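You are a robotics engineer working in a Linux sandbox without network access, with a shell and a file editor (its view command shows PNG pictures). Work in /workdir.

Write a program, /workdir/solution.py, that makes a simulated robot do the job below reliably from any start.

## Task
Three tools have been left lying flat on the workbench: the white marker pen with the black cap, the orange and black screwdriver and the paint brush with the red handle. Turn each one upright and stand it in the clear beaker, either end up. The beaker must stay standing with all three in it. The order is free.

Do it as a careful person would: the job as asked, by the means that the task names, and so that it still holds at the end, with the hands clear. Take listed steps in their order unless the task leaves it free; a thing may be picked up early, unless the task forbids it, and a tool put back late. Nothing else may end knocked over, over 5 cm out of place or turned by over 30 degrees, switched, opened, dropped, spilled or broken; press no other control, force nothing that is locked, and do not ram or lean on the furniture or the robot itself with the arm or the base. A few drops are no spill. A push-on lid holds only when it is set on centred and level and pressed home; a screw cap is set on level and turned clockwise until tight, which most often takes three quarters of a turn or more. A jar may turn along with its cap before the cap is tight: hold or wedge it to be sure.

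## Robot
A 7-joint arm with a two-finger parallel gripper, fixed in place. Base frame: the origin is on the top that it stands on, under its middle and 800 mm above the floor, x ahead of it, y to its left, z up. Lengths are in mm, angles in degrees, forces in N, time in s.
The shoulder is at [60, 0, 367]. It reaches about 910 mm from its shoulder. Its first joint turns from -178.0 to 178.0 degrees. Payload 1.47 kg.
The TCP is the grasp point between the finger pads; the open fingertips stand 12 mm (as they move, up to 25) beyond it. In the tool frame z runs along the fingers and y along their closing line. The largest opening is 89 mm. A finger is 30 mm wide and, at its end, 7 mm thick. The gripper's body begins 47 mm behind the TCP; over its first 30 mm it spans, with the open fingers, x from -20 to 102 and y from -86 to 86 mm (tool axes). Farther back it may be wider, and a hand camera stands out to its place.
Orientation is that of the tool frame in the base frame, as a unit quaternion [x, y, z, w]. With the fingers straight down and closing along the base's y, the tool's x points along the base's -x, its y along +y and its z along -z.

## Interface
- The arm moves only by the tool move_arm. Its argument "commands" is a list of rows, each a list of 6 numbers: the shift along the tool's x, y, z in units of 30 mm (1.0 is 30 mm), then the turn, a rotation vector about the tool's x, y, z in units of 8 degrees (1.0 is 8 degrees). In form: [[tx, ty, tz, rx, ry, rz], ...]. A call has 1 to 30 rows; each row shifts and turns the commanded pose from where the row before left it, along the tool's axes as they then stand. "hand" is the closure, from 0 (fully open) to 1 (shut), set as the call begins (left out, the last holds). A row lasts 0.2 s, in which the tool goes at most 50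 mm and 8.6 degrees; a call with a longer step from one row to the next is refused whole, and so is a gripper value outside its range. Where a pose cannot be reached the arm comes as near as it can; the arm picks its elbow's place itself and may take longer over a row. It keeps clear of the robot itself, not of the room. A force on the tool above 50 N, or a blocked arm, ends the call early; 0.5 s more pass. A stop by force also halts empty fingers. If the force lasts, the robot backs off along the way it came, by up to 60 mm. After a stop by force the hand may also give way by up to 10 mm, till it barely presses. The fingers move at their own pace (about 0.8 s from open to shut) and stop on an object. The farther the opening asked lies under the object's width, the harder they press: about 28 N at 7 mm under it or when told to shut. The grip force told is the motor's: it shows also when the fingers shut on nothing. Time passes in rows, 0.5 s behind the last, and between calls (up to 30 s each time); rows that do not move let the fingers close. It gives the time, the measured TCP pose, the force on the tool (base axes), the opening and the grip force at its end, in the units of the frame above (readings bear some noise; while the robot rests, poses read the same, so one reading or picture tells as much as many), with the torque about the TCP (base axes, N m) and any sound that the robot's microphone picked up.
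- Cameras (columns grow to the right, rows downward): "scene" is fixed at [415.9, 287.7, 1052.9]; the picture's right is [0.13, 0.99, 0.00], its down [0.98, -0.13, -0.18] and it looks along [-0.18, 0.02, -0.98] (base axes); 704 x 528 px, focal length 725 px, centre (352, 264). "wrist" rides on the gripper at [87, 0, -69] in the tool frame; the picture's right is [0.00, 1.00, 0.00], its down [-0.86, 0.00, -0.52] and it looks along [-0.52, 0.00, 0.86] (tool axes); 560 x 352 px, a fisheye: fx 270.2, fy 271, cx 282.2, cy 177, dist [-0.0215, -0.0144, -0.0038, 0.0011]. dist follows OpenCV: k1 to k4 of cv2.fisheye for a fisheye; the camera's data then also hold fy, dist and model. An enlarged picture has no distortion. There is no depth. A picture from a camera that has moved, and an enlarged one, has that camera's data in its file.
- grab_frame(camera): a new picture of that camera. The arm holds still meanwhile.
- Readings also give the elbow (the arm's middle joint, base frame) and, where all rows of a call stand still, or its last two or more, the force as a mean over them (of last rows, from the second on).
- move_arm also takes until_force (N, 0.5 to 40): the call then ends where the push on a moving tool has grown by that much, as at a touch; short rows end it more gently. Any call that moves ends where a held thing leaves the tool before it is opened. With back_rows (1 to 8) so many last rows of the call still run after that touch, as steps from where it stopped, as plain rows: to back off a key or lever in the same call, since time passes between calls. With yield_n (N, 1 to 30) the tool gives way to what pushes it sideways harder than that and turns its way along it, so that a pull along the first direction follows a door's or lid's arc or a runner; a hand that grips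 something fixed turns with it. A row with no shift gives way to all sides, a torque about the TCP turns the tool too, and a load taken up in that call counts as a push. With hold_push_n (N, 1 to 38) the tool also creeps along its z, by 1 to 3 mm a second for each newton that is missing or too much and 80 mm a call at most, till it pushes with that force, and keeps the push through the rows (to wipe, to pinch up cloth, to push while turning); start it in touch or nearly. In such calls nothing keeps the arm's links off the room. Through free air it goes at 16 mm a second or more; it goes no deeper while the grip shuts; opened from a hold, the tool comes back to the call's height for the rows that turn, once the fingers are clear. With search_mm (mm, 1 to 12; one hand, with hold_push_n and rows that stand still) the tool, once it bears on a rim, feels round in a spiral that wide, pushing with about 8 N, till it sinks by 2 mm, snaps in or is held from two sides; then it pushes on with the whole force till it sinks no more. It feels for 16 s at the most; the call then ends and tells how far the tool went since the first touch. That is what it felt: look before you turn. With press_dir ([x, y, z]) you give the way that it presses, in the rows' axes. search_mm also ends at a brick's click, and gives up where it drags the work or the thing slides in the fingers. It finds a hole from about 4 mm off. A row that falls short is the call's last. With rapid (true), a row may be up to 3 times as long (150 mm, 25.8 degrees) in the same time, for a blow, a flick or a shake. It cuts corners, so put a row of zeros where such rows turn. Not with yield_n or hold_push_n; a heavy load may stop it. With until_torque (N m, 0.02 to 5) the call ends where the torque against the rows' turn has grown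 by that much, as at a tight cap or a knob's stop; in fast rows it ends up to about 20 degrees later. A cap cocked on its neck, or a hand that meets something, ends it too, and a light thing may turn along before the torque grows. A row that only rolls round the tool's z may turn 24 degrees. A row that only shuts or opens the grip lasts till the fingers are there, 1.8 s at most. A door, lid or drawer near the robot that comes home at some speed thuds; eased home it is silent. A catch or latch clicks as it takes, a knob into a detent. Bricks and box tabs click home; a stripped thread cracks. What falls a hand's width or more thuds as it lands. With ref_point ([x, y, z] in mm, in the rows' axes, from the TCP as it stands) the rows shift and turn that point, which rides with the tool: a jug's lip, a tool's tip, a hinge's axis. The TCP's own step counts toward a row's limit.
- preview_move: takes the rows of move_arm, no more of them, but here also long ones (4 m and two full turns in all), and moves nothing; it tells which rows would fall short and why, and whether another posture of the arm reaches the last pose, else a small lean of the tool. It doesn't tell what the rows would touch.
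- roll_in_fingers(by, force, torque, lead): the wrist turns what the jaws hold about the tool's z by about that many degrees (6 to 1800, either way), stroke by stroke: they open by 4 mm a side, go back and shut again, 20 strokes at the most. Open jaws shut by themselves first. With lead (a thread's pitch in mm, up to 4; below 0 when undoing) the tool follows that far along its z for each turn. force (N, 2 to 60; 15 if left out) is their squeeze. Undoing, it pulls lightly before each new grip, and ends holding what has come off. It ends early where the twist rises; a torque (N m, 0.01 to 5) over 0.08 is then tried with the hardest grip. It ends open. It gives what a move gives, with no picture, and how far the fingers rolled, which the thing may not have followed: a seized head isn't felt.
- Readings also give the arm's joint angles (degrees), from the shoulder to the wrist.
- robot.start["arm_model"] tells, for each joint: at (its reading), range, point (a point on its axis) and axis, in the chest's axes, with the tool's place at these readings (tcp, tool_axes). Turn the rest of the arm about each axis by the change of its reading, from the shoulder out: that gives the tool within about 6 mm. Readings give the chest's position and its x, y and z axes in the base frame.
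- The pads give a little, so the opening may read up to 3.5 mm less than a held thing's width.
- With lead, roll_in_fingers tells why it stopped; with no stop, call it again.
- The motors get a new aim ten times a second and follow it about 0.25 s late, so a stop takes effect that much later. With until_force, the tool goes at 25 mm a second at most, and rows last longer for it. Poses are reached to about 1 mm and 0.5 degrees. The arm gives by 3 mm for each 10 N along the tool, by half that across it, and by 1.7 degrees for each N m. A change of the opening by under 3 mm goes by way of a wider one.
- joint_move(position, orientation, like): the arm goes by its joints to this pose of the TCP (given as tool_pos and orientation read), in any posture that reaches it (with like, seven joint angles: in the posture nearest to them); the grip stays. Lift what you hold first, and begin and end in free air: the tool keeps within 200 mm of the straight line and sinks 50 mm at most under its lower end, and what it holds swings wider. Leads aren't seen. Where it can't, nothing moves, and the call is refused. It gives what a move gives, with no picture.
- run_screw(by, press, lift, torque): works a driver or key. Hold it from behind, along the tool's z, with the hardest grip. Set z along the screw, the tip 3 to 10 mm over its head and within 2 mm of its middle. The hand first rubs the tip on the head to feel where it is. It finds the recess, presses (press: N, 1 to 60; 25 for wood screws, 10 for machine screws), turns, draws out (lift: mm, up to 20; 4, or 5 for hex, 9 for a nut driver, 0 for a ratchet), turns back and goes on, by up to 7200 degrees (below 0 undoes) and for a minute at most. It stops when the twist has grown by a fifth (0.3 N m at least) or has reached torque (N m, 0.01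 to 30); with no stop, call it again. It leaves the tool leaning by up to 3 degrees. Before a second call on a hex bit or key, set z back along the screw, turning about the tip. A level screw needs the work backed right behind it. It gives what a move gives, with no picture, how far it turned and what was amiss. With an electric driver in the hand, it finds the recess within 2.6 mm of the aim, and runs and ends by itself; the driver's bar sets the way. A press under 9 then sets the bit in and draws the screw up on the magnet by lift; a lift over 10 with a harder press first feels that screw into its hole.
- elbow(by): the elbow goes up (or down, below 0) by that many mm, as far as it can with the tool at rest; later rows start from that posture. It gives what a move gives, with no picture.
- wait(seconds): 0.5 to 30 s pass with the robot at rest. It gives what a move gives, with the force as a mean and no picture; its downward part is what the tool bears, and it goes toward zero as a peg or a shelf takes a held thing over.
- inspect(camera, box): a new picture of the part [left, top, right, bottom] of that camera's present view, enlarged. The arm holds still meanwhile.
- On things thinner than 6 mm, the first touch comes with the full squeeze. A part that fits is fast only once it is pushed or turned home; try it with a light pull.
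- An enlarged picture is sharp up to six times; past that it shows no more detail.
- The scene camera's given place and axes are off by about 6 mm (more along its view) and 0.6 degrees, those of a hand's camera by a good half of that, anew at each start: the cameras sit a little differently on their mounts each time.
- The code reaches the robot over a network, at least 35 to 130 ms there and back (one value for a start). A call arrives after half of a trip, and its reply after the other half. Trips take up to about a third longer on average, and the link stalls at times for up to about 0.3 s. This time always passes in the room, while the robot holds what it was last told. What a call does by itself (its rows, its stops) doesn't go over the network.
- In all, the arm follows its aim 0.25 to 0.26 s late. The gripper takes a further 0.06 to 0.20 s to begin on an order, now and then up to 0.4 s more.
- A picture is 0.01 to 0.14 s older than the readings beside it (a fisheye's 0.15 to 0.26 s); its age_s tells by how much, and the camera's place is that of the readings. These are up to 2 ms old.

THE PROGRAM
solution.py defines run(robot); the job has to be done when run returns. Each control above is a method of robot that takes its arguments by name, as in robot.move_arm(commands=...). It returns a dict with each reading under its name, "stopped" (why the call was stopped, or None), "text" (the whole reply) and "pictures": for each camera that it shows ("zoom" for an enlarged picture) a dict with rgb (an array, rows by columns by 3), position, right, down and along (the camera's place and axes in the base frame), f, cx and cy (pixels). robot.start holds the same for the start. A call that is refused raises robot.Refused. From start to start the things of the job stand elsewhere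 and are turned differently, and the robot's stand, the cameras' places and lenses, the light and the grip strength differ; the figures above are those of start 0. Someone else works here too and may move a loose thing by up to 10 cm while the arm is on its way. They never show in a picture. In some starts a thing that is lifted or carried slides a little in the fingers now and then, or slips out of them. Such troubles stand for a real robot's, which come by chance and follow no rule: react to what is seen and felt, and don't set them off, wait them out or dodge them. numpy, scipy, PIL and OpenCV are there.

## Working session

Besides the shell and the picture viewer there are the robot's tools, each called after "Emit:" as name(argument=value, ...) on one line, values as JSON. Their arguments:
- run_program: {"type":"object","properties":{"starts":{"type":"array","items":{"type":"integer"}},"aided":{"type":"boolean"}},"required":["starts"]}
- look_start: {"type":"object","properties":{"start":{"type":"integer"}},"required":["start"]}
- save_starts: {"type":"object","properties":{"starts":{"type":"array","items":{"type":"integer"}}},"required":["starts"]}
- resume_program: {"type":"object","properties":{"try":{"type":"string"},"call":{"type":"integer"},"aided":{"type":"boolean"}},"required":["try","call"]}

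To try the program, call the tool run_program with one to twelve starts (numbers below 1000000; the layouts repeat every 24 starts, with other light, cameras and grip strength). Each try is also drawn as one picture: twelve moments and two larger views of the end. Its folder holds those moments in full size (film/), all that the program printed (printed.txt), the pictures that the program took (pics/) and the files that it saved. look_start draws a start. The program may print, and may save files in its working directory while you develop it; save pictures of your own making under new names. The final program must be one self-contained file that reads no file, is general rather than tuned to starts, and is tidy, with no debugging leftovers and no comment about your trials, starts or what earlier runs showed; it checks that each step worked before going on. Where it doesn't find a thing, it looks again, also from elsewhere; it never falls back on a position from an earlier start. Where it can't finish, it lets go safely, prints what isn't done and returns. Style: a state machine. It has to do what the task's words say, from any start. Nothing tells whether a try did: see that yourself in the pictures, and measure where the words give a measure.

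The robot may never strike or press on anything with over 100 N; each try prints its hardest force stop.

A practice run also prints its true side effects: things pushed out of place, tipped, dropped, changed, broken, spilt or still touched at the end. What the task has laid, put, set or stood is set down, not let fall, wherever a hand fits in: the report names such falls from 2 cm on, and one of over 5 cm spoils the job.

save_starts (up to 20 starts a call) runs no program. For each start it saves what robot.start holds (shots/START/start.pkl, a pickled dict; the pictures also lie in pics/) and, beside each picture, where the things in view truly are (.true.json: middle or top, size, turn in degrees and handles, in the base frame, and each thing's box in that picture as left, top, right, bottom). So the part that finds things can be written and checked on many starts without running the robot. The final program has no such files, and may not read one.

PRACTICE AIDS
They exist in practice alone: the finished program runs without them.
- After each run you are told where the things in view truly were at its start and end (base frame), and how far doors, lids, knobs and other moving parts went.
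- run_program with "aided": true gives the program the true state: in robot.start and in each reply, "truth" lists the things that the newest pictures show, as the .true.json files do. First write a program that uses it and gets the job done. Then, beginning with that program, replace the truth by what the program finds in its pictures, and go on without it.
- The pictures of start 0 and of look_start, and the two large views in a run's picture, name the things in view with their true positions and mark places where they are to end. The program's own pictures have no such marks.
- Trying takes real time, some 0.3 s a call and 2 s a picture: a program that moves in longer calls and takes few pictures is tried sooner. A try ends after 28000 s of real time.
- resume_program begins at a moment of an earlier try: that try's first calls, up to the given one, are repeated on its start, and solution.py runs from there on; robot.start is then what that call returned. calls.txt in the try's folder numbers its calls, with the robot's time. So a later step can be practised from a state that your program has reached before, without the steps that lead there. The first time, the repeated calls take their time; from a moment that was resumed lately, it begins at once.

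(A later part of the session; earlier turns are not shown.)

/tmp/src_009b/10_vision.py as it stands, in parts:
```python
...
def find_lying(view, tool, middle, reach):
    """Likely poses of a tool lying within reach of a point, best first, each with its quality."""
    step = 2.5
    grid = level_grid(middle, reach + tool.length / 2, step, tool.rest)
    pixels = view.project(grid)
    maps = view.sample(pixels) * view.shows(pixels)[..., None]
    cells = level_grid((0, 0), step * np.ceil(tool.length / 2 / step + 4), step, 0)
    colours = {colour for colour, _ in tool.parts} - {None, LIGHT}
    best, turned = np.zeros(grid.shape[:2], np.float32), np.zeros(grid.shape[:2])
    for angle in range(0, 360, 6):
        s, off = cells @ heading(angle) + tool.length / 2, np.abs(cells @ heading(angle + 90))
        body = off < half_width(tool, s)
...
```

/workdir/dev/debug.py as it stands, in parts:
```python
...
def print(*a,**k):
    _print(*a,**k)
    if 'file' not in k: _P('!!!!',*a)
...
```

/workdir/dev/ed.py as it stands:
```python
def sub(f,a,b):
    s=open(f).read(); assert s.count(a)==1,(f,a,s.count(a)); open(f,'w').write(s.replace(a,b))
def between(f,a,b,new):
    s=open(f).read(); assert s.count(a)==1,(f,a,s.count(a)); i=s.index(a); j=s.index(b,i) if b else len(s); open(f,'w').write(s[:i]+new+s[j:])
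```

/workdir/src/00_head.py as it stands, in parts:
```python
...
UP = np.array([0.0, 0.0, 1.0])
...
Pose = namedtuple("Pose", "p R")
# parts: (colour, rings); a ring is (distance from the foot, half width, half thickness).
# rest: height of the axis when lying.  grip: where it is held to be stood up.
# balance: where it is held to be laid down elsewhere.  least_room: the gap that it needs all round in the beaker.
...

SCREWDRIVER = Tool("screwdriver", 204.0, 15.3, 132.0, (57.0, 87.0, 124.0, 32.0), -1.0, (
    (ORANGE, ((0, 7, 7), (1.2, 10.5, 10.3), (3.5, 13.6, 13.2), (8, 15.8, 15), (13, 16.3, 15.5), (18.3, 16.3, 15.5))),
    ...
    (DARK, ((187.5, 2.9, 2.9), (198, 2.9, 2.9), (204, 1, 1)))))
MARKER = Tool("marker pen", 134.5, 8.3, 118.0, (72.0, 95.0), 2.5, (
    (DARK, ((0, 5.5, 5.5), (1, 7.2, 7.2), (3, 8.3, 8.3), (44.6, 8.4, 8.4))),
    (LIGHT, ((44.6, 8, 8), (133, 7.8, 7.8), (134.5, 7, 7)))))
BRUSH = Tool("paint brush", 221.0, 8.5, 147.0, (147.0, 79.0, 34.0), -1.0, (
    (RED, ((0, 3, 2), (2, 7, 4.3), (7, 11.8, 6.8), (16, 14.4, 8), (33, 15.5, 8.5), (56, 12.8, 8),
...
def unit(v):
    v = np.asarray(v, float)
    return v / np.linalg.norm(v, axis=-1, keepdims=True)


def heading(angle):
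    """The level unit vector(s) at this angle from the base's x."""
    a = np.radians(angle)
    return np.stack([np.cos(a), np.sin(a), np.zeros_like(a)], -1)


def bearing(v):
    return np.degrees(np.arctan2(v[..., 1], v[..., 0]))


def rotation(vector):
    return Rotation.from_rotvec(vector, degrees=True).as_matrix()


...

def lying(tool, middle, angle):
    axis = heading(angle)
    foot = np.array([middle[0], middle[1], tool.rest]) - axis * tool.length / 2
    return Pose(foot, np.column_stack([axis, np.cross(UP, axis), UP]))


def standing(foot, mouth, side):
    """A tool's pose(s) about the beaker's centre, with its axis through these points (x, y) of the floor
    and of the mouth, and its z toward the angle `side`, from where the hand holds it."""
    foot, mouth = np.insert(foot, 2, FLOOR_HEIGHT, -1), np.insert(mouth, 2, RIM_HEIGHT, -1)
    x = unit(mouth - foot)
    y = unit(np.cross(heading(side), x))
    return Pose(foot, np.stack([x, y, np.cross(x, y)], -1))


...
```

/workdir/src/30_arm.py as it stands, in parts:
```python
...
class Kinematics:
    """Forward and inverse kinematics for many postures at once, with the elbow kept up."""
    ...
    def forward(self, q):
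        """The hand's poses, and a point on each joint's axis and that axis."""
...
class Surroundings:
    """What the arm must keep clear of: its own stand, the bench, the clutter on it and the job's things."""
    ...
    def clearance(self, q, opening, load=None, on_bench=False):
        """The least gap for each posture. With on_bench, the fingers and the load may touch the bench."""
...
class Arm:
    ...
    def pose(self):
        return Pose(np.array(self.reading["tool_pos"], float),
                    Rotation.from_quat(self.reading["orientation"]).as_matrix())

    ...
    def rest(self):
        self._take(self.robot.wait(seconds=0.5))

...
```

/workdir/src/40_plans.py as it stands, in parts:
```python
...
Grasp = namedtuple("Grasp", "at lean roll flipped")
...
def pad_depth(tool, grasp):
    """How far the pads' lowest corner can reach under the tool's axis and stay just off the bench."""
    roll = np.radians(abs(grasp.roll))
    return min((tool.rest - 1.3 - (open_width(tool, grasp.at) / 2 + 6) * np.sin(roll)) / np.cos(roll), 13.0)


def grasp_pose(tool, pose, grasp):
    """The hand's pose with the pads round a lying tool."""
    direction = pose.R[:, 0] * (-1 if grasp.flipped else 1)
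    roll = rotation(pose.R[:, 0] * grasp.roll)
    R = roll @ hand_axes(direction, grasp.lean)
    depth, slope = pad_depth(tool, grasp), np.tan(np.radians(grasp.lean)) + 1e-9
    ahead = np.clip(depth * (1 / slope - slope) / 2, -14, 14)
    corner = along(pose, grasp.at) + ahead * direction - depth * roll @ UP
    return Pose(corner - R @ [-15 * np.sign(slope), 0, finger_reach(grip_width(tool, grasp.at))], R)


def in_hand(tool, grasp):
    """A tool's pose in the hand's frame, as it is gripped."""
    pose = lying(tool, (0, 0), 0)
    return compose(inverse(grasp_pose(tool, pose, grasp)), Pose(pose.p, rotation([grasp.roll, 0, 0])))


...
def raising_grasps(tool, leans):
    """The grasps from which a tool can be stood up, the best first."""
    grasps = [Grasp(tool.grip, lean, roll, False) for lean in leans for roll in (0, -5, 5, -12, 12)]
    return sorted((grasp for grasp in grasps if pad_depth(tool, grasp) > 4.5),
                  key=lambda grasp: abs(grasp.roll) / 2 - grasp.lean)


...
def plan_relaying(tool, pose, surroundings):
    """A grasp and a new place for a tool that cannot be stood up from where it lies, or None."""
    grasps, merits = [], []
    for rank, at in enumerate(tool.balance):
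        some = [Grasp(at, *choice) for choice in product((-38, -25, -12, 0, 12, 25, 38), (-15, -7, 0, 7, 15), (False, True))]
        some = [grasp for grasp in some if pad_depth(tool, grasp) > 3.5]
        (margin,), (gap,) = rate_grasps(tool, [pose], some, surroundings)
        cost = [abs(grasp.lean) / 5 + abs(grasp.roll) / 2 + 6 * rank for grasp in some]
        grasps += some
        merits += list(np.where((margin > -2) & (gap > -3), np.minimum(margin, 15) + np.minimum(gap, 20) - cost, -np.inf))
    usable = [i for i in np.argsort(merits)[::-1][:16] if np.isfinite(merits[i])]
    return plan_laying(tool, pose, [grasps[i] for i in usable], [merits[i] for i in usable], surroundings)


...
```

```bash
cd /workdir && cat dev/debug.py dev/common.py dev/ed.py dev/mk.sh; ls dev runs; cat dev/t_pitch.py dev/t_ins.py
```

```text
# ================= development wrapper =================
import pickle as _pk, time as _time
np.set_printoptions(linewidth=200,suppress=True,precision=1)
_TN={'screwdriver':'cross screwdriver','marker pen':'marker pen','paint brush':'grease brush'}
_LOG=[]; _S={'truth':None,'n':0,'job':None}
class _Spy:
    def __init__(s,robot): s._r=robot; s.start=robot.start; s.Refused=robot.Refused
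    def __getattr__(s,name):
        f=getattr(s._r,name)
        def call(**kw):
            r=f(**kw); _S['n']+=1
            if r.get('truth') is not None: _S['truth']=r['truth']
            if r.get('stopped'): _P('      [stop] #%d'%_S['n'],name,r['stopped'][:60] if 'as much as' in r['stopped'] else r['stopped'],'F',r.get('force'),'z',r['tool_pos'][2],'w',r['gripper_width'])
            if 'hear' in r.get('text','') or 'sound' in r.get('text',''): _P('      [sound]',[l for l in r['text'].split('\n') if 'sound' in l or 'hear' in l])
            for p in r.get('pictures',{}).values(): p['truth']=r.get('truth'); p['n']=_S['n']
            return r
        return call
_F=[]
def _P(*a):
    if not _F: _F.append(open('trace.txt','w'))
    print(*a,file=_F[0],flush=True)
_print=print
def print(*a,**k):
    _print(*a,**k)
    if 'file' not in k: _P('!!!!',*a)
def _true(view,name):
    return next((a for a in view.picture.get('truth') or [] if a['name']==name),None)
def _terr(view,tool,pose):
    t=_true(view,_TN[tool.name])
    if t is None: return ''
    c=along(pose,{MARKER:75.5,SCREWDRIVER:104,BRUSH:114}[tool]); tilt=np.degrees(np.arcsin(np.clip(pose.R[2,0],-1,1)))
    return 'err %s tilt %.1f (true %s)'%(c-np.array(t['centre']),tilt,t['tilt']-90 if tool is MARKER else t['tilt'])
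def _slim(v): return dict(picture={k:x for k,x in v.picture.items() if k!='rgb'},camera=tuple(v.camera),blockers=v.blockers)
_ST=[]
def _wrap_state(name):
    f=getattr(Job,name)
    def g(self):
        _ST.append(name)
        _P('%5.0f #%d == %s'%(self.arm.reading['t'],_S['n'],name), self.tool.name if self.tool else '', (tuple(self.grasp),'RELAY' if self.place is not None else '') if name=='approach' else (self.insertion.side,self.insertion.line,self.insertion.way[-1],'room',room_in_beaker(self.tool,standing(self.insertion.line[:2],self.insertion.line[2:],self.insertion.side),self.stood)[0].round(1)) if name=='aim' else '')
        return f(self)
    setattr(Job,name,g)
for _n in 'survey search calibrate choose approach grip lay_down put_back let_go carry carry_again aim insert withdraw release draw_back take_out check after_drop after_block give_up finish report'.split():
    if hasattr(Job,_n): _wrap_state(_n)
_Q=[]
def _keep(name):
    f=globals()[name]
    def g(*a,**k):
        r=f(*a,**k); _Q.append(r[1]); return r
    globals()[name]=g
_keep('fit_lying'); _keep('fit_beaker')
def _qs():
    s='q %.2f/%d last %.2f'%(max(_Q) if _Q else -1,len(_Q),_Q[-1] if _Q else -1); _Q.clear(); return s
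_sb=Job.spot_beaker
def _spot_beaker(self,view,reach):
    _Q.clear(); prior=self.beaker; r=_sb(self,view,reach); t=_true(view,'lab beaker')
    _P('      beaker',r if r is None else r[:2],_qs(),'' if t is None or r is None else 'err %s'%(r[:2]-t['centre'][:2]-2*heading(float(t['yaw']))[:2]))
    _LOG.append(dict(kind='beaker',views=[_slim(view)],prior=prior,result=r,stood={t.name:tuple(p) for t,p in self.stood.items()})); return r
Job.spot_beaker=_spot_beaker
_sl=Job.spot_lying
def _spot_lying(self,view,tool,*a):
    _Q.clear(); prior=self.lying.get(tool); r=_sl(self,view,tool,*a)
    _P('      lying',tool.name,None if r is None else (r.p[:2],round(float(bearing(r.R[:,0])))),_qs(),'' if r is None else _terr(view,tool,r))
    _LOG.append(dict(kind='lying',tool=tool.name,views=[_slim(view)],prior=prior and tuple(prior),result=r and tuple(r))); return r
Job.spot_lying=_spot_lying
_fh=find_held
def find_held(view,tool,gripped,prior,grip):
    pose,q=_fh(view,tool,gripped,prior,grip); d=compose(inverse(gripped),pose)
    _P('      held q %.2f'%q,'foot moved',d.p,'turn',Rotation.from_matrix(d.R).as_rotvec(degrees=True),_terr(view,tool,pose))
    _LOG.append(dict(kind='held',tool=tool.name,views=[_slim(view)],gripped=tuple(gripped),prior=tuple(prior),result=tuple(pose),grip=grip)); return pose,q
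_mr=most_room
def most_room(tool,contents):
    r=_mr(tool,contents); _P('      most room for',tool.name,'%.1f'%r); return r
_rt=Surroundings.route
def _route(self,start,goal,opening,load=None):
    w=_rt(self,start,goal,opening,load)
    if w is None: _LOG.append(dict(kind='route',views=[],start=start,goal=goal,opening=opening,load=load,things=self.things,posts=self.posts))
    elif load is not None:
        c=np.array([p.p+p.R@load[0].mean(0) for p in w]); _P('      route: top %.0f'%c[:,2].max(),'inland %.0f'%self.bench.look_up(self.bench.inland,c).min(),'turn',np.abs(goal-start).max().round())
    return w
Surroundings.route=_route
_fs=find_standing
def find_standing(views,tool,beaker,expected):
    pose,q=_fs(views,tool,beaker,expected)
    _P('      standing',tool.name,'q %.2f'%q,'foot',pose.p,'mouth',at_mouth(pose),'was',expected.p[:2],at_mouth(expected),_terr(views[-1],tool,shifted(pose,beaker)))
    _LOG.append(dict(kind='standing',tool=tool.name,views=[_slim(v) for v in views],beaker=beaker,prior=tuple(expected),result=tuple(pose))); return pose,q
_ec=Eyes.calibrate
def _calibrate(self,views,centres):
    r=_ec(self,views,centres); t=_true(views[-1],'lab beaker')
    _P('      calibrated',r,None if r is None else (self.wrist_correction.p,np.round(Rotation.from_matrix(self.wrist_correction.R).as_rotvec(degrees=True),2).tolist()),'' if t is None or r is None else 'err %s'%(r[:2]-t['centre'][:2]-2*heading(float(t['yaw']))[:2]))
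    _LOG.append(dict(kind='calibrate',views=[_slim(v) for v in views],centres=centres,result=r)); return r
Eyes.calibrate=_calibrate
def run(robot):
    try: Job(_Spy(robot)).run()
    finally:
        _pk.dump(_LOG,open('log.pkl','wb')); _print(dict(Counter(_ST)),_S['n'],'calls')
import sys,glob,pickle,json,time,os
for f in sorted(glob.glob('/workdir/src/*.py')): exec(compile(open(f).read(),f,'exec'))
np.set_printoptions(linewidth=200,suppress=True,precision=2)
TN={'screwdriver':'cross screwdriver','marker pen':'marker pen','paint brush':'grease brush'}
def true_lying(tool,T):
    t=[a for a in T if a['name']==TN[tool.name]]
    if not t: return None
    t=t[0]; c=np.array(t['centre'],float)
    if tool is MARKER: return lying(tool,c+7.7*heading(t['yaw']+90.),t['yaw']-90.)
    return lying(tool,c,float(t['yaw']))
def draw_tool(im,view,tool,pose,col=(0,255,0)):
    P,N,C=outline(tool,pose,view.camera.p)
    for q in view.project(pose.p+P@pose.R.T):
        if np.abs(q).max()<3000: cv2.circle(im,(int(round(q[0]*8)),int(round(q[1]*8))),8,col,-1,cv2.LINE_AA,3)
def draw_pts(im,view,P,col=(0,255,0)):
    for q in view.project(P):
        if np.abs(q).max()<3000: cv2.circle(im,(int(round(q[0]*8)),int(round(q[1]*8))),8,col,-1,cv2.LINE_AA,3)
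def bgr(view): return np.ascontiguousarray(view.picture['rgb'][:,:,::-1])
def load_pic(f):
    d=json.load(open(f[:-4]+'.json')); d['rgb']=cv2.imread(f)[:,:,::-1]
    return d
def sheet(ims,n,out,sc=1):
    ims=[cv2.resize(i,None,fx=sc,fy=sc,interpolation=cv2.INTER_AREA) for i in ims]
    H=max(i.shape[0] for i in ims);W=max(i.shape[1] for i in ims)
    o=np.zeros((H*((len(ims)+n-1)//n),W*n,3),np.uint8)
    for k,i in enumerate(ims): o[k//n*H:k//n*H+i.shape[0],k%n*W:k%n*W+i.shape[1]]=i
    cv2.imwrite(out,o)
TOOL={t.name:t for t in TOOLS}
def load_log(run,kind=None):
    out=[]; idx={}
    for j in sorted(glob.glob(f'{run}/pics/*.json')):
        c=json.load(open(j))
        if 'position' in c: idx.setdefault((tuple(c['position']),c.get('age_s'),c['f']),j[:-5]+'.png')
    for e in pickle.load(open(f'{run}/log.pkl','rb')):
        if kind and e['kind']!=kind: continue
        vs=[]
        for d in e['views']:
            c=d['picture']; f=idx.get((tuple(float(x) for x in c['position']),c.get('age_s'),c['f']))
            if f is None: f=[x for k,x in idx.items() if np.allclose(k[0],c['position'],atol=.06) and k[1]==c.get('age_s')][0]
            p=dict(d['picture']); p['rgb']=cv2.imread(f)[:,:,::-1]; v=View(p); v.camera=Pose(*d['camera']); v.blockers=d.get('blockers',[]); v.file=f; vs.append(v)
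        e['views']=vs; e['run']=run; out.append(e)
    return out
def true_of(view,name): return next((a for a in view.picture.get('truth') or [] if a['name']==name),None)
def label(im,t): cv2.putText(im,t,(3,14),cv2.FONT_HERSHEY_SIMPLEX,.45,(0,255,255),1,cv2.LINE_AA); return im
def sub(f,a,b):
    s=open(f).read(); assert s.count(a)==1,(f,a,s.count(a)); open(f,'w').write(s.replace(a,b))
def between(f,a,b,new):
    s=open(f).read(); assert s.count(a)==1,(f,a,s.count(a)); i=s.index(a); j=s.index(b,i) if b else len(s); open(f,'w').write(s[:i]+new+s[j:])
cd /workdir; cat src/*.py dev/debug.py > solution.py; python -c "import solution"
dev:
a1.py
a2.py
a3.py
a4.py
a5.py
base.py
common.py
corr.pkl
debug.py
e1.py
e2.py
e3.py
e4.py
ed.py
kin.py
m1.png
m2.png
m3.png
mk.sh
mont.py
plan.py
t.png
t1.png
t2.png
t_beak.py
t_bundle.py
t_cand.py
t_chk.py
t_err.py
t_find.py
t_held.py
t_ins.py
t_map.py
t_pics.py
t_pitch.py
t_plan.py
t_plan2.py
t_prof.py
t_rim.py
t_see.py
t_show.py
t_side.py
t_stand.py
tile.py
truth.py

runs:
003_start0
004_start0
005_start1
006_start1
007_start1
008_start0
008_start3
008_start4
008_start8
009_start1
009_start10
009_start11
009_start2
009_start5
009_start6
009_start7
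009_start9
010_start10
010_start11
010_start5
010_start6
010_start7
010_start9
exec(open('/workdir/dev/common.py').read())
for tool in TOOLS:
  R=[]
  for run in sorted(glob.glob('runs/009_*')+glob.glob('runs/010_*')):
    L=[e for e in load_log(run,'lying') if e['tool']==tool.name]
    seen=set()
    for s,a,b in zip(L,L[1:],L[2:]):
        if s['views'][0].rgb.shape[1]!=704 or a['views'][0].rgb.shape[1]==704 or b['views'][0].rgb.shape[1]==704 or not a['result']: continue
        if b['result'] and displacement(tool,Pose(*a['result']),Pose(*b['result']))>5: continue
        key=tuple(np.round(a['views'][0].camera.p/30))
        if key in seen: continue
        seen.add(key)
        pose,q=fit_tool(a['views']+b['views'],tool,Pose(*a['result']),(20,20,20,0,15,15),tool.length/2,(5,3,2,2))
        R.append((q,pose.p[2],along(pose,tool.length)[2],np.degrees(np.arcsin(pose.R[2,0]))))
  R=np.array(R); print(tool.name,len(R),'median q, foot z, top z, pitch',np.median(R,0),'sd',R.std(0))
  if tool is SCREWDRIVER: print(R)
exec(open('/workdir/dev/common.py').read())
s=pickle.load(open(f'shots/10/start.pkl','rb')); K=Kinematics(s)
b=np.array([302.9,360,0]); st={}
for tool,pose in ((SCREWDRIVER,standing(np.array([-12.3,7.3]),np.array([-13.5,7.6]),-30.)),(MARKER,standing(np.array([17.5,9.2]),np.array([5.4,22.5]),-30.)),(BRUSH,None)):
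    S=Surroundings(K,None,b,[tool_balls(t,shifted(p,b)) for t,p in st.items()])
    held=in_hand(tool,Grasp(tool.grip,42,0,False)); print(tool.name, 'bearing of beaker',bearing(b-K.shoulder))
    for side in np.arange(-180,180,15.):
        line,room,merit=roomiest_line(tool,st,side); o=[]
        for way in ways_to_rest(tool,line,side,st):
            rest=hand_for(way[-1],side,b,held)
            m,g=S.rate([[hand_for(line,side,b,held,h) for h in (110,55,0)]+[rest,shifted(rest,80*heading(side))]],grip_width(tool,tool.grip)+8)
            o.append((round(m[0]),round(g[0],1)))
        print('  ',side,'room %.1f'%room,*o) 
    st[tool]=pose
```

View /workdir/start0/pics/000_scene.png

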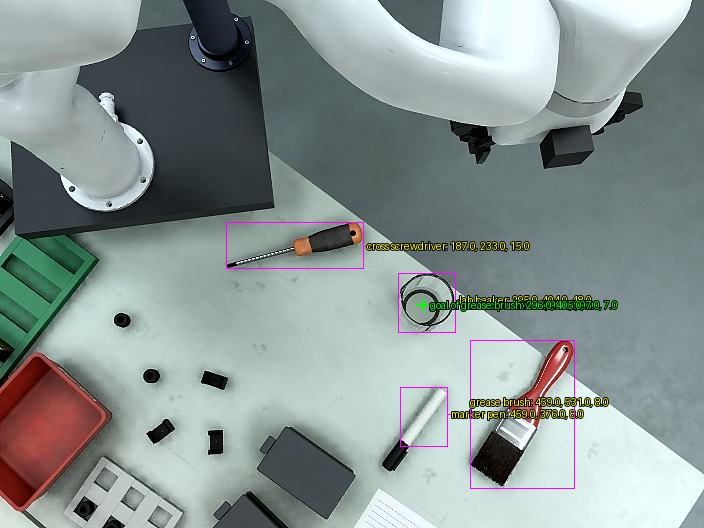

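```bash
cd /workdir && cp -r src /tmp/src_010 && cat > /tmp/e.py <<'EOF'
exec(open('dev/ed.py').read())
H='src/00_head.py'
sub(H,'# rest: height of the axis when lying.  grip: where it is held to be stood up.','# rest: heights of the foot and the top when it lies.  grip: where it is held to be stood up.')
sub(H,'204.0, 15.3, 132.0','204.0, (18.3, 7.5), 132.0')
sub(H,'134.5, 8.3, 118.0','134.5, (8.3, 8.3), 118.0')
sub(H,'221.0, 8.5, 147.0, (147.0, 79.0, 34.0), -1.0','221.0, (8.5, 8.5), 147.0, (147.0, 79.0, 34.0), 0.5')
between(H,'def lying(tool','def standing(','''def lying(tool, middle, angle):
    """A tool's pose on the bench, with its middle over this point and its top toward that angle."""
    x, y = unit(heading(angle) * tool.length + np.diff(tool.rest) * UP), heading(angle + 90)
    foot = np.array([middle[0], middle[1], np.mean(tool.rest)]) - x * tool.length / 2
    return Pose(foot, np.column_stack([x, y, np.cross(x, y)]))


''')
V='src/10_vision.py'
sub(V,'reach + tool.length / 2, step, tool.rest)','reach + tool.length / 2, step, tool.rest[0])')
P='src/40_plans.py'
sub(P,'''    roll = np.radians(abs(grasp.roll))
    return min((tool.rest - 1.3 - (open''','''    roll, height = np.radians(abs(grasp.roll)), np.interp(grasp.at, (0, tool.length), tool.rest)
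    return min((height - 1.3 - (open''')
sub(P,'direction = pose.R[:, 0] * (-1 if grasp.flipped else 1)','direction = heading(bearing(pose.R[:, 0]) + 180 * grasp.flipped)')
sub(P,'Pose(pose.p, rotation([grasp.roll, 0, 0])))','Pose(pose.p, pose.R @ rotation([grasp.roll, 0, 0])))')
sub(P,'for roll in (0, -5, 5, -12, 12)]','for roll in (0, -4, 4, -8, 8)]')
sub(P,'''        some = [Grasp(at, *choice) for choice in product((-38, -25, -12, 0, 12, 25, 38), (-15, -7, 0, 7, 15), (False, True))]
        some = [grasp for grasp in some if pad_depth(tool, grasp) > 3.5]
''','''        choices = product((-25, -12, 0, 12, 25, 38), (-15, -7, 0, 7, 15), (False, True))
        some = [grasp for choice in choices if pad_depth(tool, grasp := Grasp(at, *choice)) > 3.5]
''')
sub(P,'cost = [abs(grasp.lean) / 5 + abs(grasp.roll) / 2 + 6 * rank for grasp in some]','cost = [max(grasp.lean / 6, -grasp.lean / 2) + abs(grasp.roll) / 2 + 6 * rank for grasp in some]')
EOF
python /tmp/e.py; cat runs/010_start10/trace.txt | cut -c1-220 | sed -n '60,140p'
```

```text
  132 #80 == grip marker pen 
      held q 0.80 foot moved [-0.1  0.9  1.4] turn [-0.   0.7 -0.8] err [ 0.5 -0.6  0.5] tilt -0.9 (true 0)
  140 #88 == carry marker pen 
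      route: top 180 inland 125 turn 113.0
      held q 0.82 foot moved [0.7 1.2 1.2] turn [-0.   0.6 -0.6] err [ 0.7 -0.4 -0.2] tilt 89.8 (true 89)
      beaker [303.  358.4] q 0.71/6 last 0.71 err [0.8 0. ]
  146 #91 == aim marker pen (np.float64(-30.0), array([14. , -8.5, 14. , -7.8]), array([19.5,  9. ,  9.8, 19. ]), 'room', np.float64(6.0))
      held q 0.83 foot moved [0.6 0.5 1.8] turn [-0.   0.9 -0.4] err [ 0.8 -0.7  0.3] tilt 89.7 (true 89)
      beaker [303.7 357. ] q 0.60/6 last 0.60 err [ 1.5 -1.4]
  151 #95 == insert marker pen 
      held q 0.77 foot moved [0.6 0.5 2.7] turn [ 0.   1.3 -0.4] err [ 0.5 -0.5 -0.3] tilt 89.4 (true 89)
      beaker [302.2 358. ] q 0.58/6 last 0.58 err [ 0.1 -0.4]
  161 #99 == release marker pen 
      [stop] #101 move_arm stopped in row 8: the force on the tool changed by as much a F [0.4, -0.4, 0.2] z 130.5 w 16.8
  167 #101 == draw_back marker pen 
  171 #104 == survey marker pen 
      beaker [302.7 359.2] q 0.46/6 last 0.46 err [-0.5 -0.2]
      lying paint brush (array([623.9, 483.1]), 159) q 0.92/1 last 0.92 err [-0.2 -0.3  0.5] tilt 0.0 (true 0)
  177 #107 == check marker pen 
      beaker [303.3 358.2] q 0.68/6 last 0.68 err [ 0.1 -1.2]
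      beaker [303.7 359.2] q 0.67/6 last 0.65 err [ 0.5 -0.2]
      standing marker pen q 0.80 foot [17.5  9.2  5.6] mouth [ 5.4 22.5] was [20.6  8.8] [10.7 18.6] err [0.7 0.2 0.5] tilt 78.4 (true 78)
      standing screwdriver q 0.71 foot [-12.3   7.3   1.9] mouth [-13.5   7.6] was [-11.9   7.7] [-12.6   8.1] err [-3.3  0.3  0.9] tilt 89.2 (true 93)
  188 #113 == choose marker pen 
      most room for paint brush 4.2
  188 #113 == approach paint brush ((147.0, 42, 0, False), '')
      lying paint brush (array([624.3, 482.7]), 159) q 0.97/1 last 0.97 err [ 0.2 -0.6  0.5] tilt 0.0 (true 0)
      lying paint brush (array([624.5, 482.2]), 158) q 0.71/1 last 0.71 err [ 0.6 -0.6  0.5] tilt 0.0 (true 0)
  199 #121 == grip paint brush 
      held q 1.00 foot moved [ 0.7 -1.1 -0.5] turn [-0.  -0.2  0.4] err [ 0.3 -0.8  0.4] tilt 0.4 (true 0)
  207 #129 == carry paint brush 
      route: top 223 inland 28 turn 155.0
      held q 1.00 foot moved [ 1.4  0.  -4.5] turn [-0.  -1.7  0.2] err [-0.   0.3 -0.2] tilt 88.4 (true 90)
      beaker [302.9 360. ] q 0.65/6 last 0.65 err [-0.3  0.6]
  215 #132 == aim paint brush (np.float64(120.0), array([  7.7, -14.5,   8.1, -14.2]), array([  7.7, -14.5,   8.1, -14.2]), 'room', np.float64(4.2))
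      held q 0.99 foot moved [ 1.6 -0.2 -3.9] turn [-0.  -1.5  0.2] err [ 0.8 -0.   0.5] tilt 89.8 (true 89)
      beaker [304.4 357.6] q 0.40/6 last 0.36 err [ 1.2 -1.8]
  222 #138 == insert paint brush 
      [stop] #140 move_arm stopped in row 19: the force on the tool changed by as much  F [1.1, 0.0, -0.6] z 164.6 w 51.3
      [stop] #141 move_arm stopped in row 2: the force on the tool changed by as much a F [-0.2, 0.2, 1.5] z 164.3 w 51.3
      held q 0.47 foot moved [ 38.8   1.  -97.4] turn [  0.  -41.7  -0.4] err [ 10.5 -17.6   8. ] tilt 49.6 (true 89)
      beaker [302.6 360. ] q 0.58/6 last 0.57 err [-0.6  0.6]
!!!! The paint brush has not reached the beaker's floor.
  232 #143 == withdraw paint brush 
  237 #145 == put_back paint brush 
  237 #145 == lay_down paint brush 
      route: top 356 inland 23 turn 140.0
      [sound] ['heard: crash, thud, thud, thud']
      [stop] #150 move_arm stopped in row 5: the force on the tool changed by as much a F [-0.2, 0.8, 0.8] z 28.6 w 50.6
  250 #150 == let_go paint brush 
  254 #153 == survey paint brush 
      beaker None q 0.14/6 last 0.00 
      lying paint brush (array([541. , 573.3]), -105) q 0.98/1 last 0.98 err [ 0.4 -1.   0.5] tilt 0.0 (true 0)
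  260 #156 == check paint brush 
      beaker None q 0.15/6 last 0.01 
      beaker None q 0.23/6 last 0.00 
      beaker None q 0.07/6 last 0.00 
      beaker None q 0.19/6 last 0.01 
      beaker None q 0.13/6 last 0.01 
      beaker None q 0.10/6 last 0.01 
      beaker None q 0.22/6 last 0.13 
      beaker None q 0.10/6 last 0.01 
  304 #181 == survey paint brush 
      beaker None q 0.14/6 last 0.01 
      lying screwdriver None q -1.00/0 last -1.00 
      lying marker pen None q 0.54/72 last 0.34 
      lying paint brush (array([540.9, 573.3]), -105) q 0.98/1 last 0.98 err [ 0.4 -1.1  0.5] tilt 0.0 (true 0)
  309 #183 == survey paint brush 
      beaker None q 0.21/5 last 0.17 
      lying screwdriver None q -1.00/0 last -1.00 
      lying marker pen None q 0.58/72 last 0.34 
      lying paint brush (array([541. , 573.3]), -105) q 0.98/1 last 0.98 err [ 0.4 -1.1  0.5] tilt 0.0 (true 0)
  314 #185 == search paint brush 
      beaker None q 0.00/5 last 0.00 
      lying screwdriver None q -1.00/0 last -1.00 
      lying marker pen None q 0.28/72 last 0.14 
      beaker None q 0.00/5 last 0.00 
      lying screwdriver None q -1.00/0 last -1.00 
      lying marker pen None q 0.46/72 last 0.16 
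      beaker None q 0.21/5 last 0.17 
      lying screwdriver None q 0.33/4 last 0.33 
```

```bash
cd /workdir && python dev/t_ins.py; cat runs/010_start10/trace.txt | cut -c1-220 | sed -n '140,175p'
```

```text
screwdriver bearing of beaker 55.99514377794985
   -180.0 room 14.4 (30, np.float64(23.6))
   -165.0 room 14.4 (21, np.float64(23.6))
   -150.0 room 14.4 (-1, np.float64(23.3))
   -135.0 room 14.4 (-29, np.float64(8.5))
   -120.0 room 14.4 (-180, np.float64(-14.3))
   -105.0 room 14.4 (-14, np.float64(23.6))
   -90.0 room 14.4 (12, np.float64(23.6))
   -75.0 room 14.5 (26, np.float64(23.5))
   -60.0 room 14.3 (35, np.float64(23.4))
   -45.0 room 14.5 (46, np.float64(23.6))
   -30.0 room 14.4 (56, np.float64(23.6))
   -15.0 room 14.4 (57, np.float64(23.6))
   0.0 room 14.4 (48, np.float64(23.6))
   15.0 room 14.4 (39, np.float64(23.5))
   30.0 room 14.4 (28, np.float64(23.6))
   45.0 room 14.4 (-180, np.float64(23.6))
   60.0 room 14.4 (-180, np.float64(23.6))
   75.0 room 14.4 (-180, np.float64(23.5))
   90.0 room 14.4 (34, np.float64(23.5))
   105.0 room 14.5 (44, np.float64(23.6))
   120.0 room 14.3 (53, np.float64(23.6))
   135.0 room 14.5 (61, np.float64(23.6))
   150.0 room 14.4 (51, np.float64(23.6))
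   165.0 room 14.4 (40, np.float64(23.5))
marker pen bearing of beaker 55.99514377794985
   -180.0 room 6.1 (29, np.float64(-13.4)) (29, np.float64(-13.4))
   -165.0 room 6.1 (21, np.float64(-8.2)) (20, np.float64(-8.2))
   -150.0 room 6.1 (-4, np.float64(-3.1)) (-4, np.float64(-7.5))
   -135.0 room 6.1 (-32, np.float64(-3.2)) (-32, np.float64(-24.0))
   -120.0 room 6.1 (-180, np.float64(-6.6)) (-180, np.float64(-55.0))
   -105.0 room 6.1 (-28, np.float64(-9.1)) (-29, np.float64(7.5))
   -90.0 room 6.1 (5, np.float64(-6.8)) (-1, np.float64(8.3))
   -75.0 room 6.1 (22, np.float64(-3.0)) (19, np.float64(9.0))
   -60.0 room 6.1 (30, np.float64(1.5)) (29, np.float64(9.5))
   -45.0 room 6.1 (40, np.float64(4.0)) (37, np.float64(9.9))
   -30.0 room 6.1 (50, np.float64(7.6)) (46, np.float64(7.8))
   -15.0 room 6.1 (57, np.float64(9.9)) (54, np.float64(4.2))
   0.0 room 6.1 (46, np.float64(9.5)) (57, np.float64(1.5))
   15.0 room 6.1 (32, np.float64(9.0)) (49, np.float64(-2.6))
   30.0 room 6.1 (-180, np.float64(8.4)) (41, np.float64(-6.3))
   45.0 room 6.1 (-180, np.float64(7.6)) (35, np.float64(-8.9))
   60.0 room 6.1 (-180, np.float64(5.2)) (31, np.float64(-6.9))
   75.0 room 6.1 (-180, np.float64(0.8)) (32, np.float64(-3.5))
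   90.0 room 6.1 (-180, np.float64(-4.3)) (37, np.float64(-4.3))
   105.0 room 6.1 (24, np.float64(-11.7)) (44, np.float64(-11.7))
   120.0 room 6.1 (39, np.float64(-10.7)) (50, np.float64(-10.7))
   135.0 room 6.1 (49, np.float64(-3.1)) (58, np.float64(-8.0))
   150.0 room 6.1 (48, np.float64(-6.4)) (48, np.float64(-6.6))
   165.0 room 6.1 (38, np.float64(-8.0)) (38, np.float64(-6.9))
paint brush bearing of beaker 55.99514377794985
   -180.0 room 0.5 (32, np.float64(-7.4))
   -165.0 room -0.1 (21, np.float64(-6.0))
   -150.0 room -0.5 (0, np.float64(-3.0))
   -135.0 room -1.0 (-29, np.float64(-5.0))
   -120.0 room -1.1 (-180, np.float64(-22.8))
   -105.0 room 0.5 (-7, np.float64(20.3))
   -90.0 room 2.0 (13, np.float64(23.9))
   -75.0 room 3.2 (24, np.float64(26.6))
   -60.0 room 4.2 (35, np.float64(30.2))
   -45.0 room 3.2 (50, np.float64(29.9))
   -30.0 room 2.2 (62, np.float64(23.9))
   -15.0 room 1.2 (51, np.float64(17.7))
   0.0 room 0.5 (41, np.float64(11.1))
   15.0 room -0.1 (13, np.float64(6.3))
   30.0 room -0.5 (25, np.float64(-3.2))
   45.0 room -1.0 (-180, np.float64(-4.6))
   60.0 room -1.1 (-180, np.float64(-8.0))
   75.0 room 0.5 (33, np.float64(3.7))
   90.0 room 2.0 (41, np.float64(6.0))
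   105.0 room 3.2 (48, np.float64(8.4))
   120.0 room 4.2 (57, np.float64(11.0))
   135.0 room 3.2 (62, np.float64(9.6))
   150.0 room 2.2 (54, np.float64(7.0))
   165.0 room 1.2 (44, np.float64(-0.5))
      lying screwdriver None q 0.33/4 last 0.33 
      lying marker pen None q 0.45/72 last 0.33 
      beaker None q 0.27/5 last 0.27 
      lying screwdriver None q -1.00/0 last -1.00 
      lying marker pen None q 0.36/72 last 0.29 
      beaker None q 0.28/5 last 0.24 
      lying screwdriver None q -1.00/0 last -1.00 
      lying marker pen None q 0.24/72 last 0.10 
!!!! The arm is held up: no clear way
  339 #200 == after_block paint brush 
  343 #202 == survey paint brush 
      beaker None q 0.19/5 last 0.17 
      lying screwdriver None q -1.00/0 last -1.00 
      lying marker pen None q 0.55/72 last 0.11 
      lying paint brush (array([541. , 573.3]), -105) q 0.98/1 last 0.98 err [ 0.4 -1.1  0.5] tilt 0.0 (true 0)
  345 #204 == survey paint brush 
      beaker None q 0.21/5 last 0.18 
      lying screwdriver None q -1.00/0 last -1.00 
      lying marker pen None q 0.58/72 last 0.11 
      lying paint brush (array([541. , 573.3]), -105) q 0.98/1 last 0.98 err [ 0.4 -1.1  0.5] tilt 0.0 (true 0)
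  349 #206 == search paint brush 
      beaker None q 0.00/5 last 0.00 
      lying screwdriver None q -1.00/0 last -1.00 
      lying marker pen None q 0.29/72 last 0.08 
      beaker None q 0.01/5 last 0.00 
      lying screwdriver None q -1.00/0 last -1.00 
      lying marker pen None q 0.27/72 last 0.16 
      beaker None q 0.20/5 last 0.12 
      lying screwdriver None q 0.32/2 last 0.32 
      lying marker pen None q 0.47/72 last 0.11 
      beaker None q 0.28/5 last 0.28 
      lying screwdriver None q 0.16/1 last 0.16 
      lying marker pen None q 0.33/72 last 0.14 
      beaker None q 0.26/5 last 0.26 
      lying screwdriver None q -1.00/0 last -1.00 
      lying marker pen None q 0.28/72 last 0.09 
```

```bash
cd /workdir && cat > dev/t_route.py <<'EOF'
exec(open('/workdir/dev/common.py').read())
run=sys.argv[1]; st=int(run.split('start')[1])%24
K=Kinematics(pickle.load(open(f'shots/{st}/start.pkl','rb')))
for e in pickle.load(open(f'{run}/log.pkl','rb')):
    if e['kind']!='route': continue
    print(e['start'],e['goal'],e['opening'],e['load'] is not None)
    S=Surroundings(K,None,None,e['things']); S.posts=e['posts']
    q=e['start']+np.outer(np.linspace(0,1,12),e['goal']-e['start'])
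    print(' gap',S.clearance(q,e['opening'],e['load'])); print(' p',K.forward(q)[0].p[[0,-1]])
EOF
python dev/t_route.py runs/010_start10 | head -20; grep -c "no clear way" runs/0{09,10}_*/printed.txt
```

```text
[ 77.18  -5.3   14.   137.41   4.2   16.85  -2.79] [103.77 -41.98   0.   166.73  -0.    24.25   0.01] 89.0 False
 gap [ 50.98  45.36  43.23  39.06  22.12   6.1   -8.51 -20.95 -30.01 -34.24 -32.89 -26.77]
 p [[ 51.   523.6  317.9 ]
 [-25.79 350.7  316.05]]
[ 80.8   -5.7    9.9  138.49   3.58  16.24  -2.65] [103.77 -41.98   0.   166.73  -0.    24.25   0.01] 89.0 False
 gap [ 53.77  49.07  47.56  38.28  21.74   6.14  -8.07 -20.17 -29.04 -33.35 -32.37 -26.77]
 p [[ 55.3  519.4  314.9 ]
 [-25.79 350.7  316.05]]
[ 82.38  -5.57   8.6  138.56   0.68  15.89  -0.19] [103.77 -41.98   0.   166.73  -0.    24.25   0.01] 89.0 False
 gap [ 53.55  49.17  47.92  36.46  20.27   5.01  -8.86 -20.63 -29.2  -33.3  -32.27 -26.77]
 p [[ 52.4  519.9  314.5 ]
 [-25.79 350.7  316.05]]
[ 86.73  -5.83   3.8  137.79   1.43  17.04  -1.39] [103.77 -41.98   0.   166.73  -0.    24.25   0.01] 89.0 False
 gap [ 56.87  53.22  52.42  39.61  23.11   7.53  -6.68 -18.83 -27.86 -32.47 -31.93 -26.77]
 p [[ 55.8  521.4  320.1 ]
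 [-25.79 350.7  316.05]]
[ 88.21  -6.13   2.7  138.78  -0.17  16.02   0.46] [103.77 -41.98   0.   166.73  -0.    24.25   0.01] 89.0 False
 gap [ 56.06  53.1   52.47  36.01  20.17   5.25  -8.31 -19.82 -28.26 -32.46 -31.78 -26.77]
 p [[ 52.2  518.7  317.7 ]
 [-25.79 350.7  316.05]]
runs/009_start1/printed.txt:0
runs/009_start10/printed.txt:1
runs/009_start11/printed.txt:0
runs/009_start2/printed.txt:0
runs/009_start5/printed.txt:0
runs/009_start6/printed.txt:10
runs/009_start7/printed.txt:0
runs/009_start9/printed.txt:0
runs/010_start10/printed.txt:10
runs/010_start11/printed.txt:0
runs/010_start5/printed.txt:0
runs/010_start6/printed.txt:0
runs/010_start7/printed.txt:0
runs/010_start9/printed.txt:0
```

```bash
cd /workdir && for r in runs/009_* runs/010_*; do echo "--- $r"; grep -B6 "slipped out" $r/trace.txt | grep -E "approach|slipped|stop|==" | cut -c1-170 ; done 2>/dev/null | head -120
```

```text
--- runs/009_start1
--- runs/009_start10
   86 #58 == approach marker pen ((72.0, 0, 7, False), 'RELAY')
   99 #65 == grip marker pen 
  105 #71 == lay_down marker pen 
      [stop] #74 move_arm stopped in row 8: the held thing left the tool; the commanded pose is now the measured one F [0.1, 0.3, 1.1] z 43.2 w 0.2
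!!!! The marker pen has slipped out of the fingers.
--- runs/009_start11
--- runs/009_start2
--- runs/009_start5
--- runs/009_start6
--- runs/009_start7
--- runs/009_start9
   29 #15 == choose  
   29 #15 == approach screwdriver ((136.0, 25, -19, False), '')
   42 #23 == grip screwdriver 
      [stop] #28 move_arm stopped in row 2: the held thing left the tool; the commanded pose is now the measured one F [-0.2, 0.8, -0.1] z 45.5 w 0.0
!!!! The screwdriver has slipped out of the fingers.
--- runs/010_start10
--- runs/010_start11
--- runs/010_start5
  422 #258 == grip paint brush 
  428 #264 == lay_down paint brush 
      [stop] #267 move_arm stopped in row 7: the held thing left the tool; the commanded pose is now the measured one F [-0.3, -0.4, 0.7] z 49.3 w 0.0
!!!! The paint brush has slipped out of the fingers.
  458 #277 == approach paint brush ((147.0, 42, 0, False), '')
  469 #284 == grip paint brush 
      [stop] #290 move_arm stopped in row 4: the held thing left the tool; the commanded pose is now the measured one F [1.7, 0.1, 0.1] z 107.8 w 0.1
!!!! The paint brush has slipped out of the fingers.
--- runs/010_start6
  144 #85 == choose marker pen 
  144 #85 == approach marker pen ((118.0, 42, 0, False), '')
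  159 #92 == grip marker pen 
!!!! The marker pen has slipped out of the fingers.
  466 #278 == withdraw marker pen 
  472 #280 == put_back marker pen 
  472 #280 == lay_down marker pen 
!!!! The marker pen has slipped out of the fingers.
  628 #370 == grip paint brush 
  635 #376 == lay_down paint brush 
      [stop] #377 move_arm stopped in row 1: the held thing left the tool; the commanded pose is now the measured one F [0.3, -0.9, 0.7] z 103.2 w 0.0
!!!! The paint brush has slipped out of the fingers.
  659 #388 == approach paint brush ((147.0, 42, 0, False), '')
  671 #395 == grip paint brush 
      [stop] #401 move_arm stopped in row 3: the held thing left the tool; the commanded pose is now the measured one F [1.2, 1.1, 1.6] z 53.9 w 0.1
!!!! The paint brush has slipped out of the fingers.
--- runs/010_start7
--- runs/010_start9
  504 #320 == choose screwdriver 
  504 #320 == approach screwdriver ((57.0, -12, 0, False), 'RELAY')
  514 #327 == grip screwdriver 
!!!! The screwdriver has slipped out of the fingers.
```

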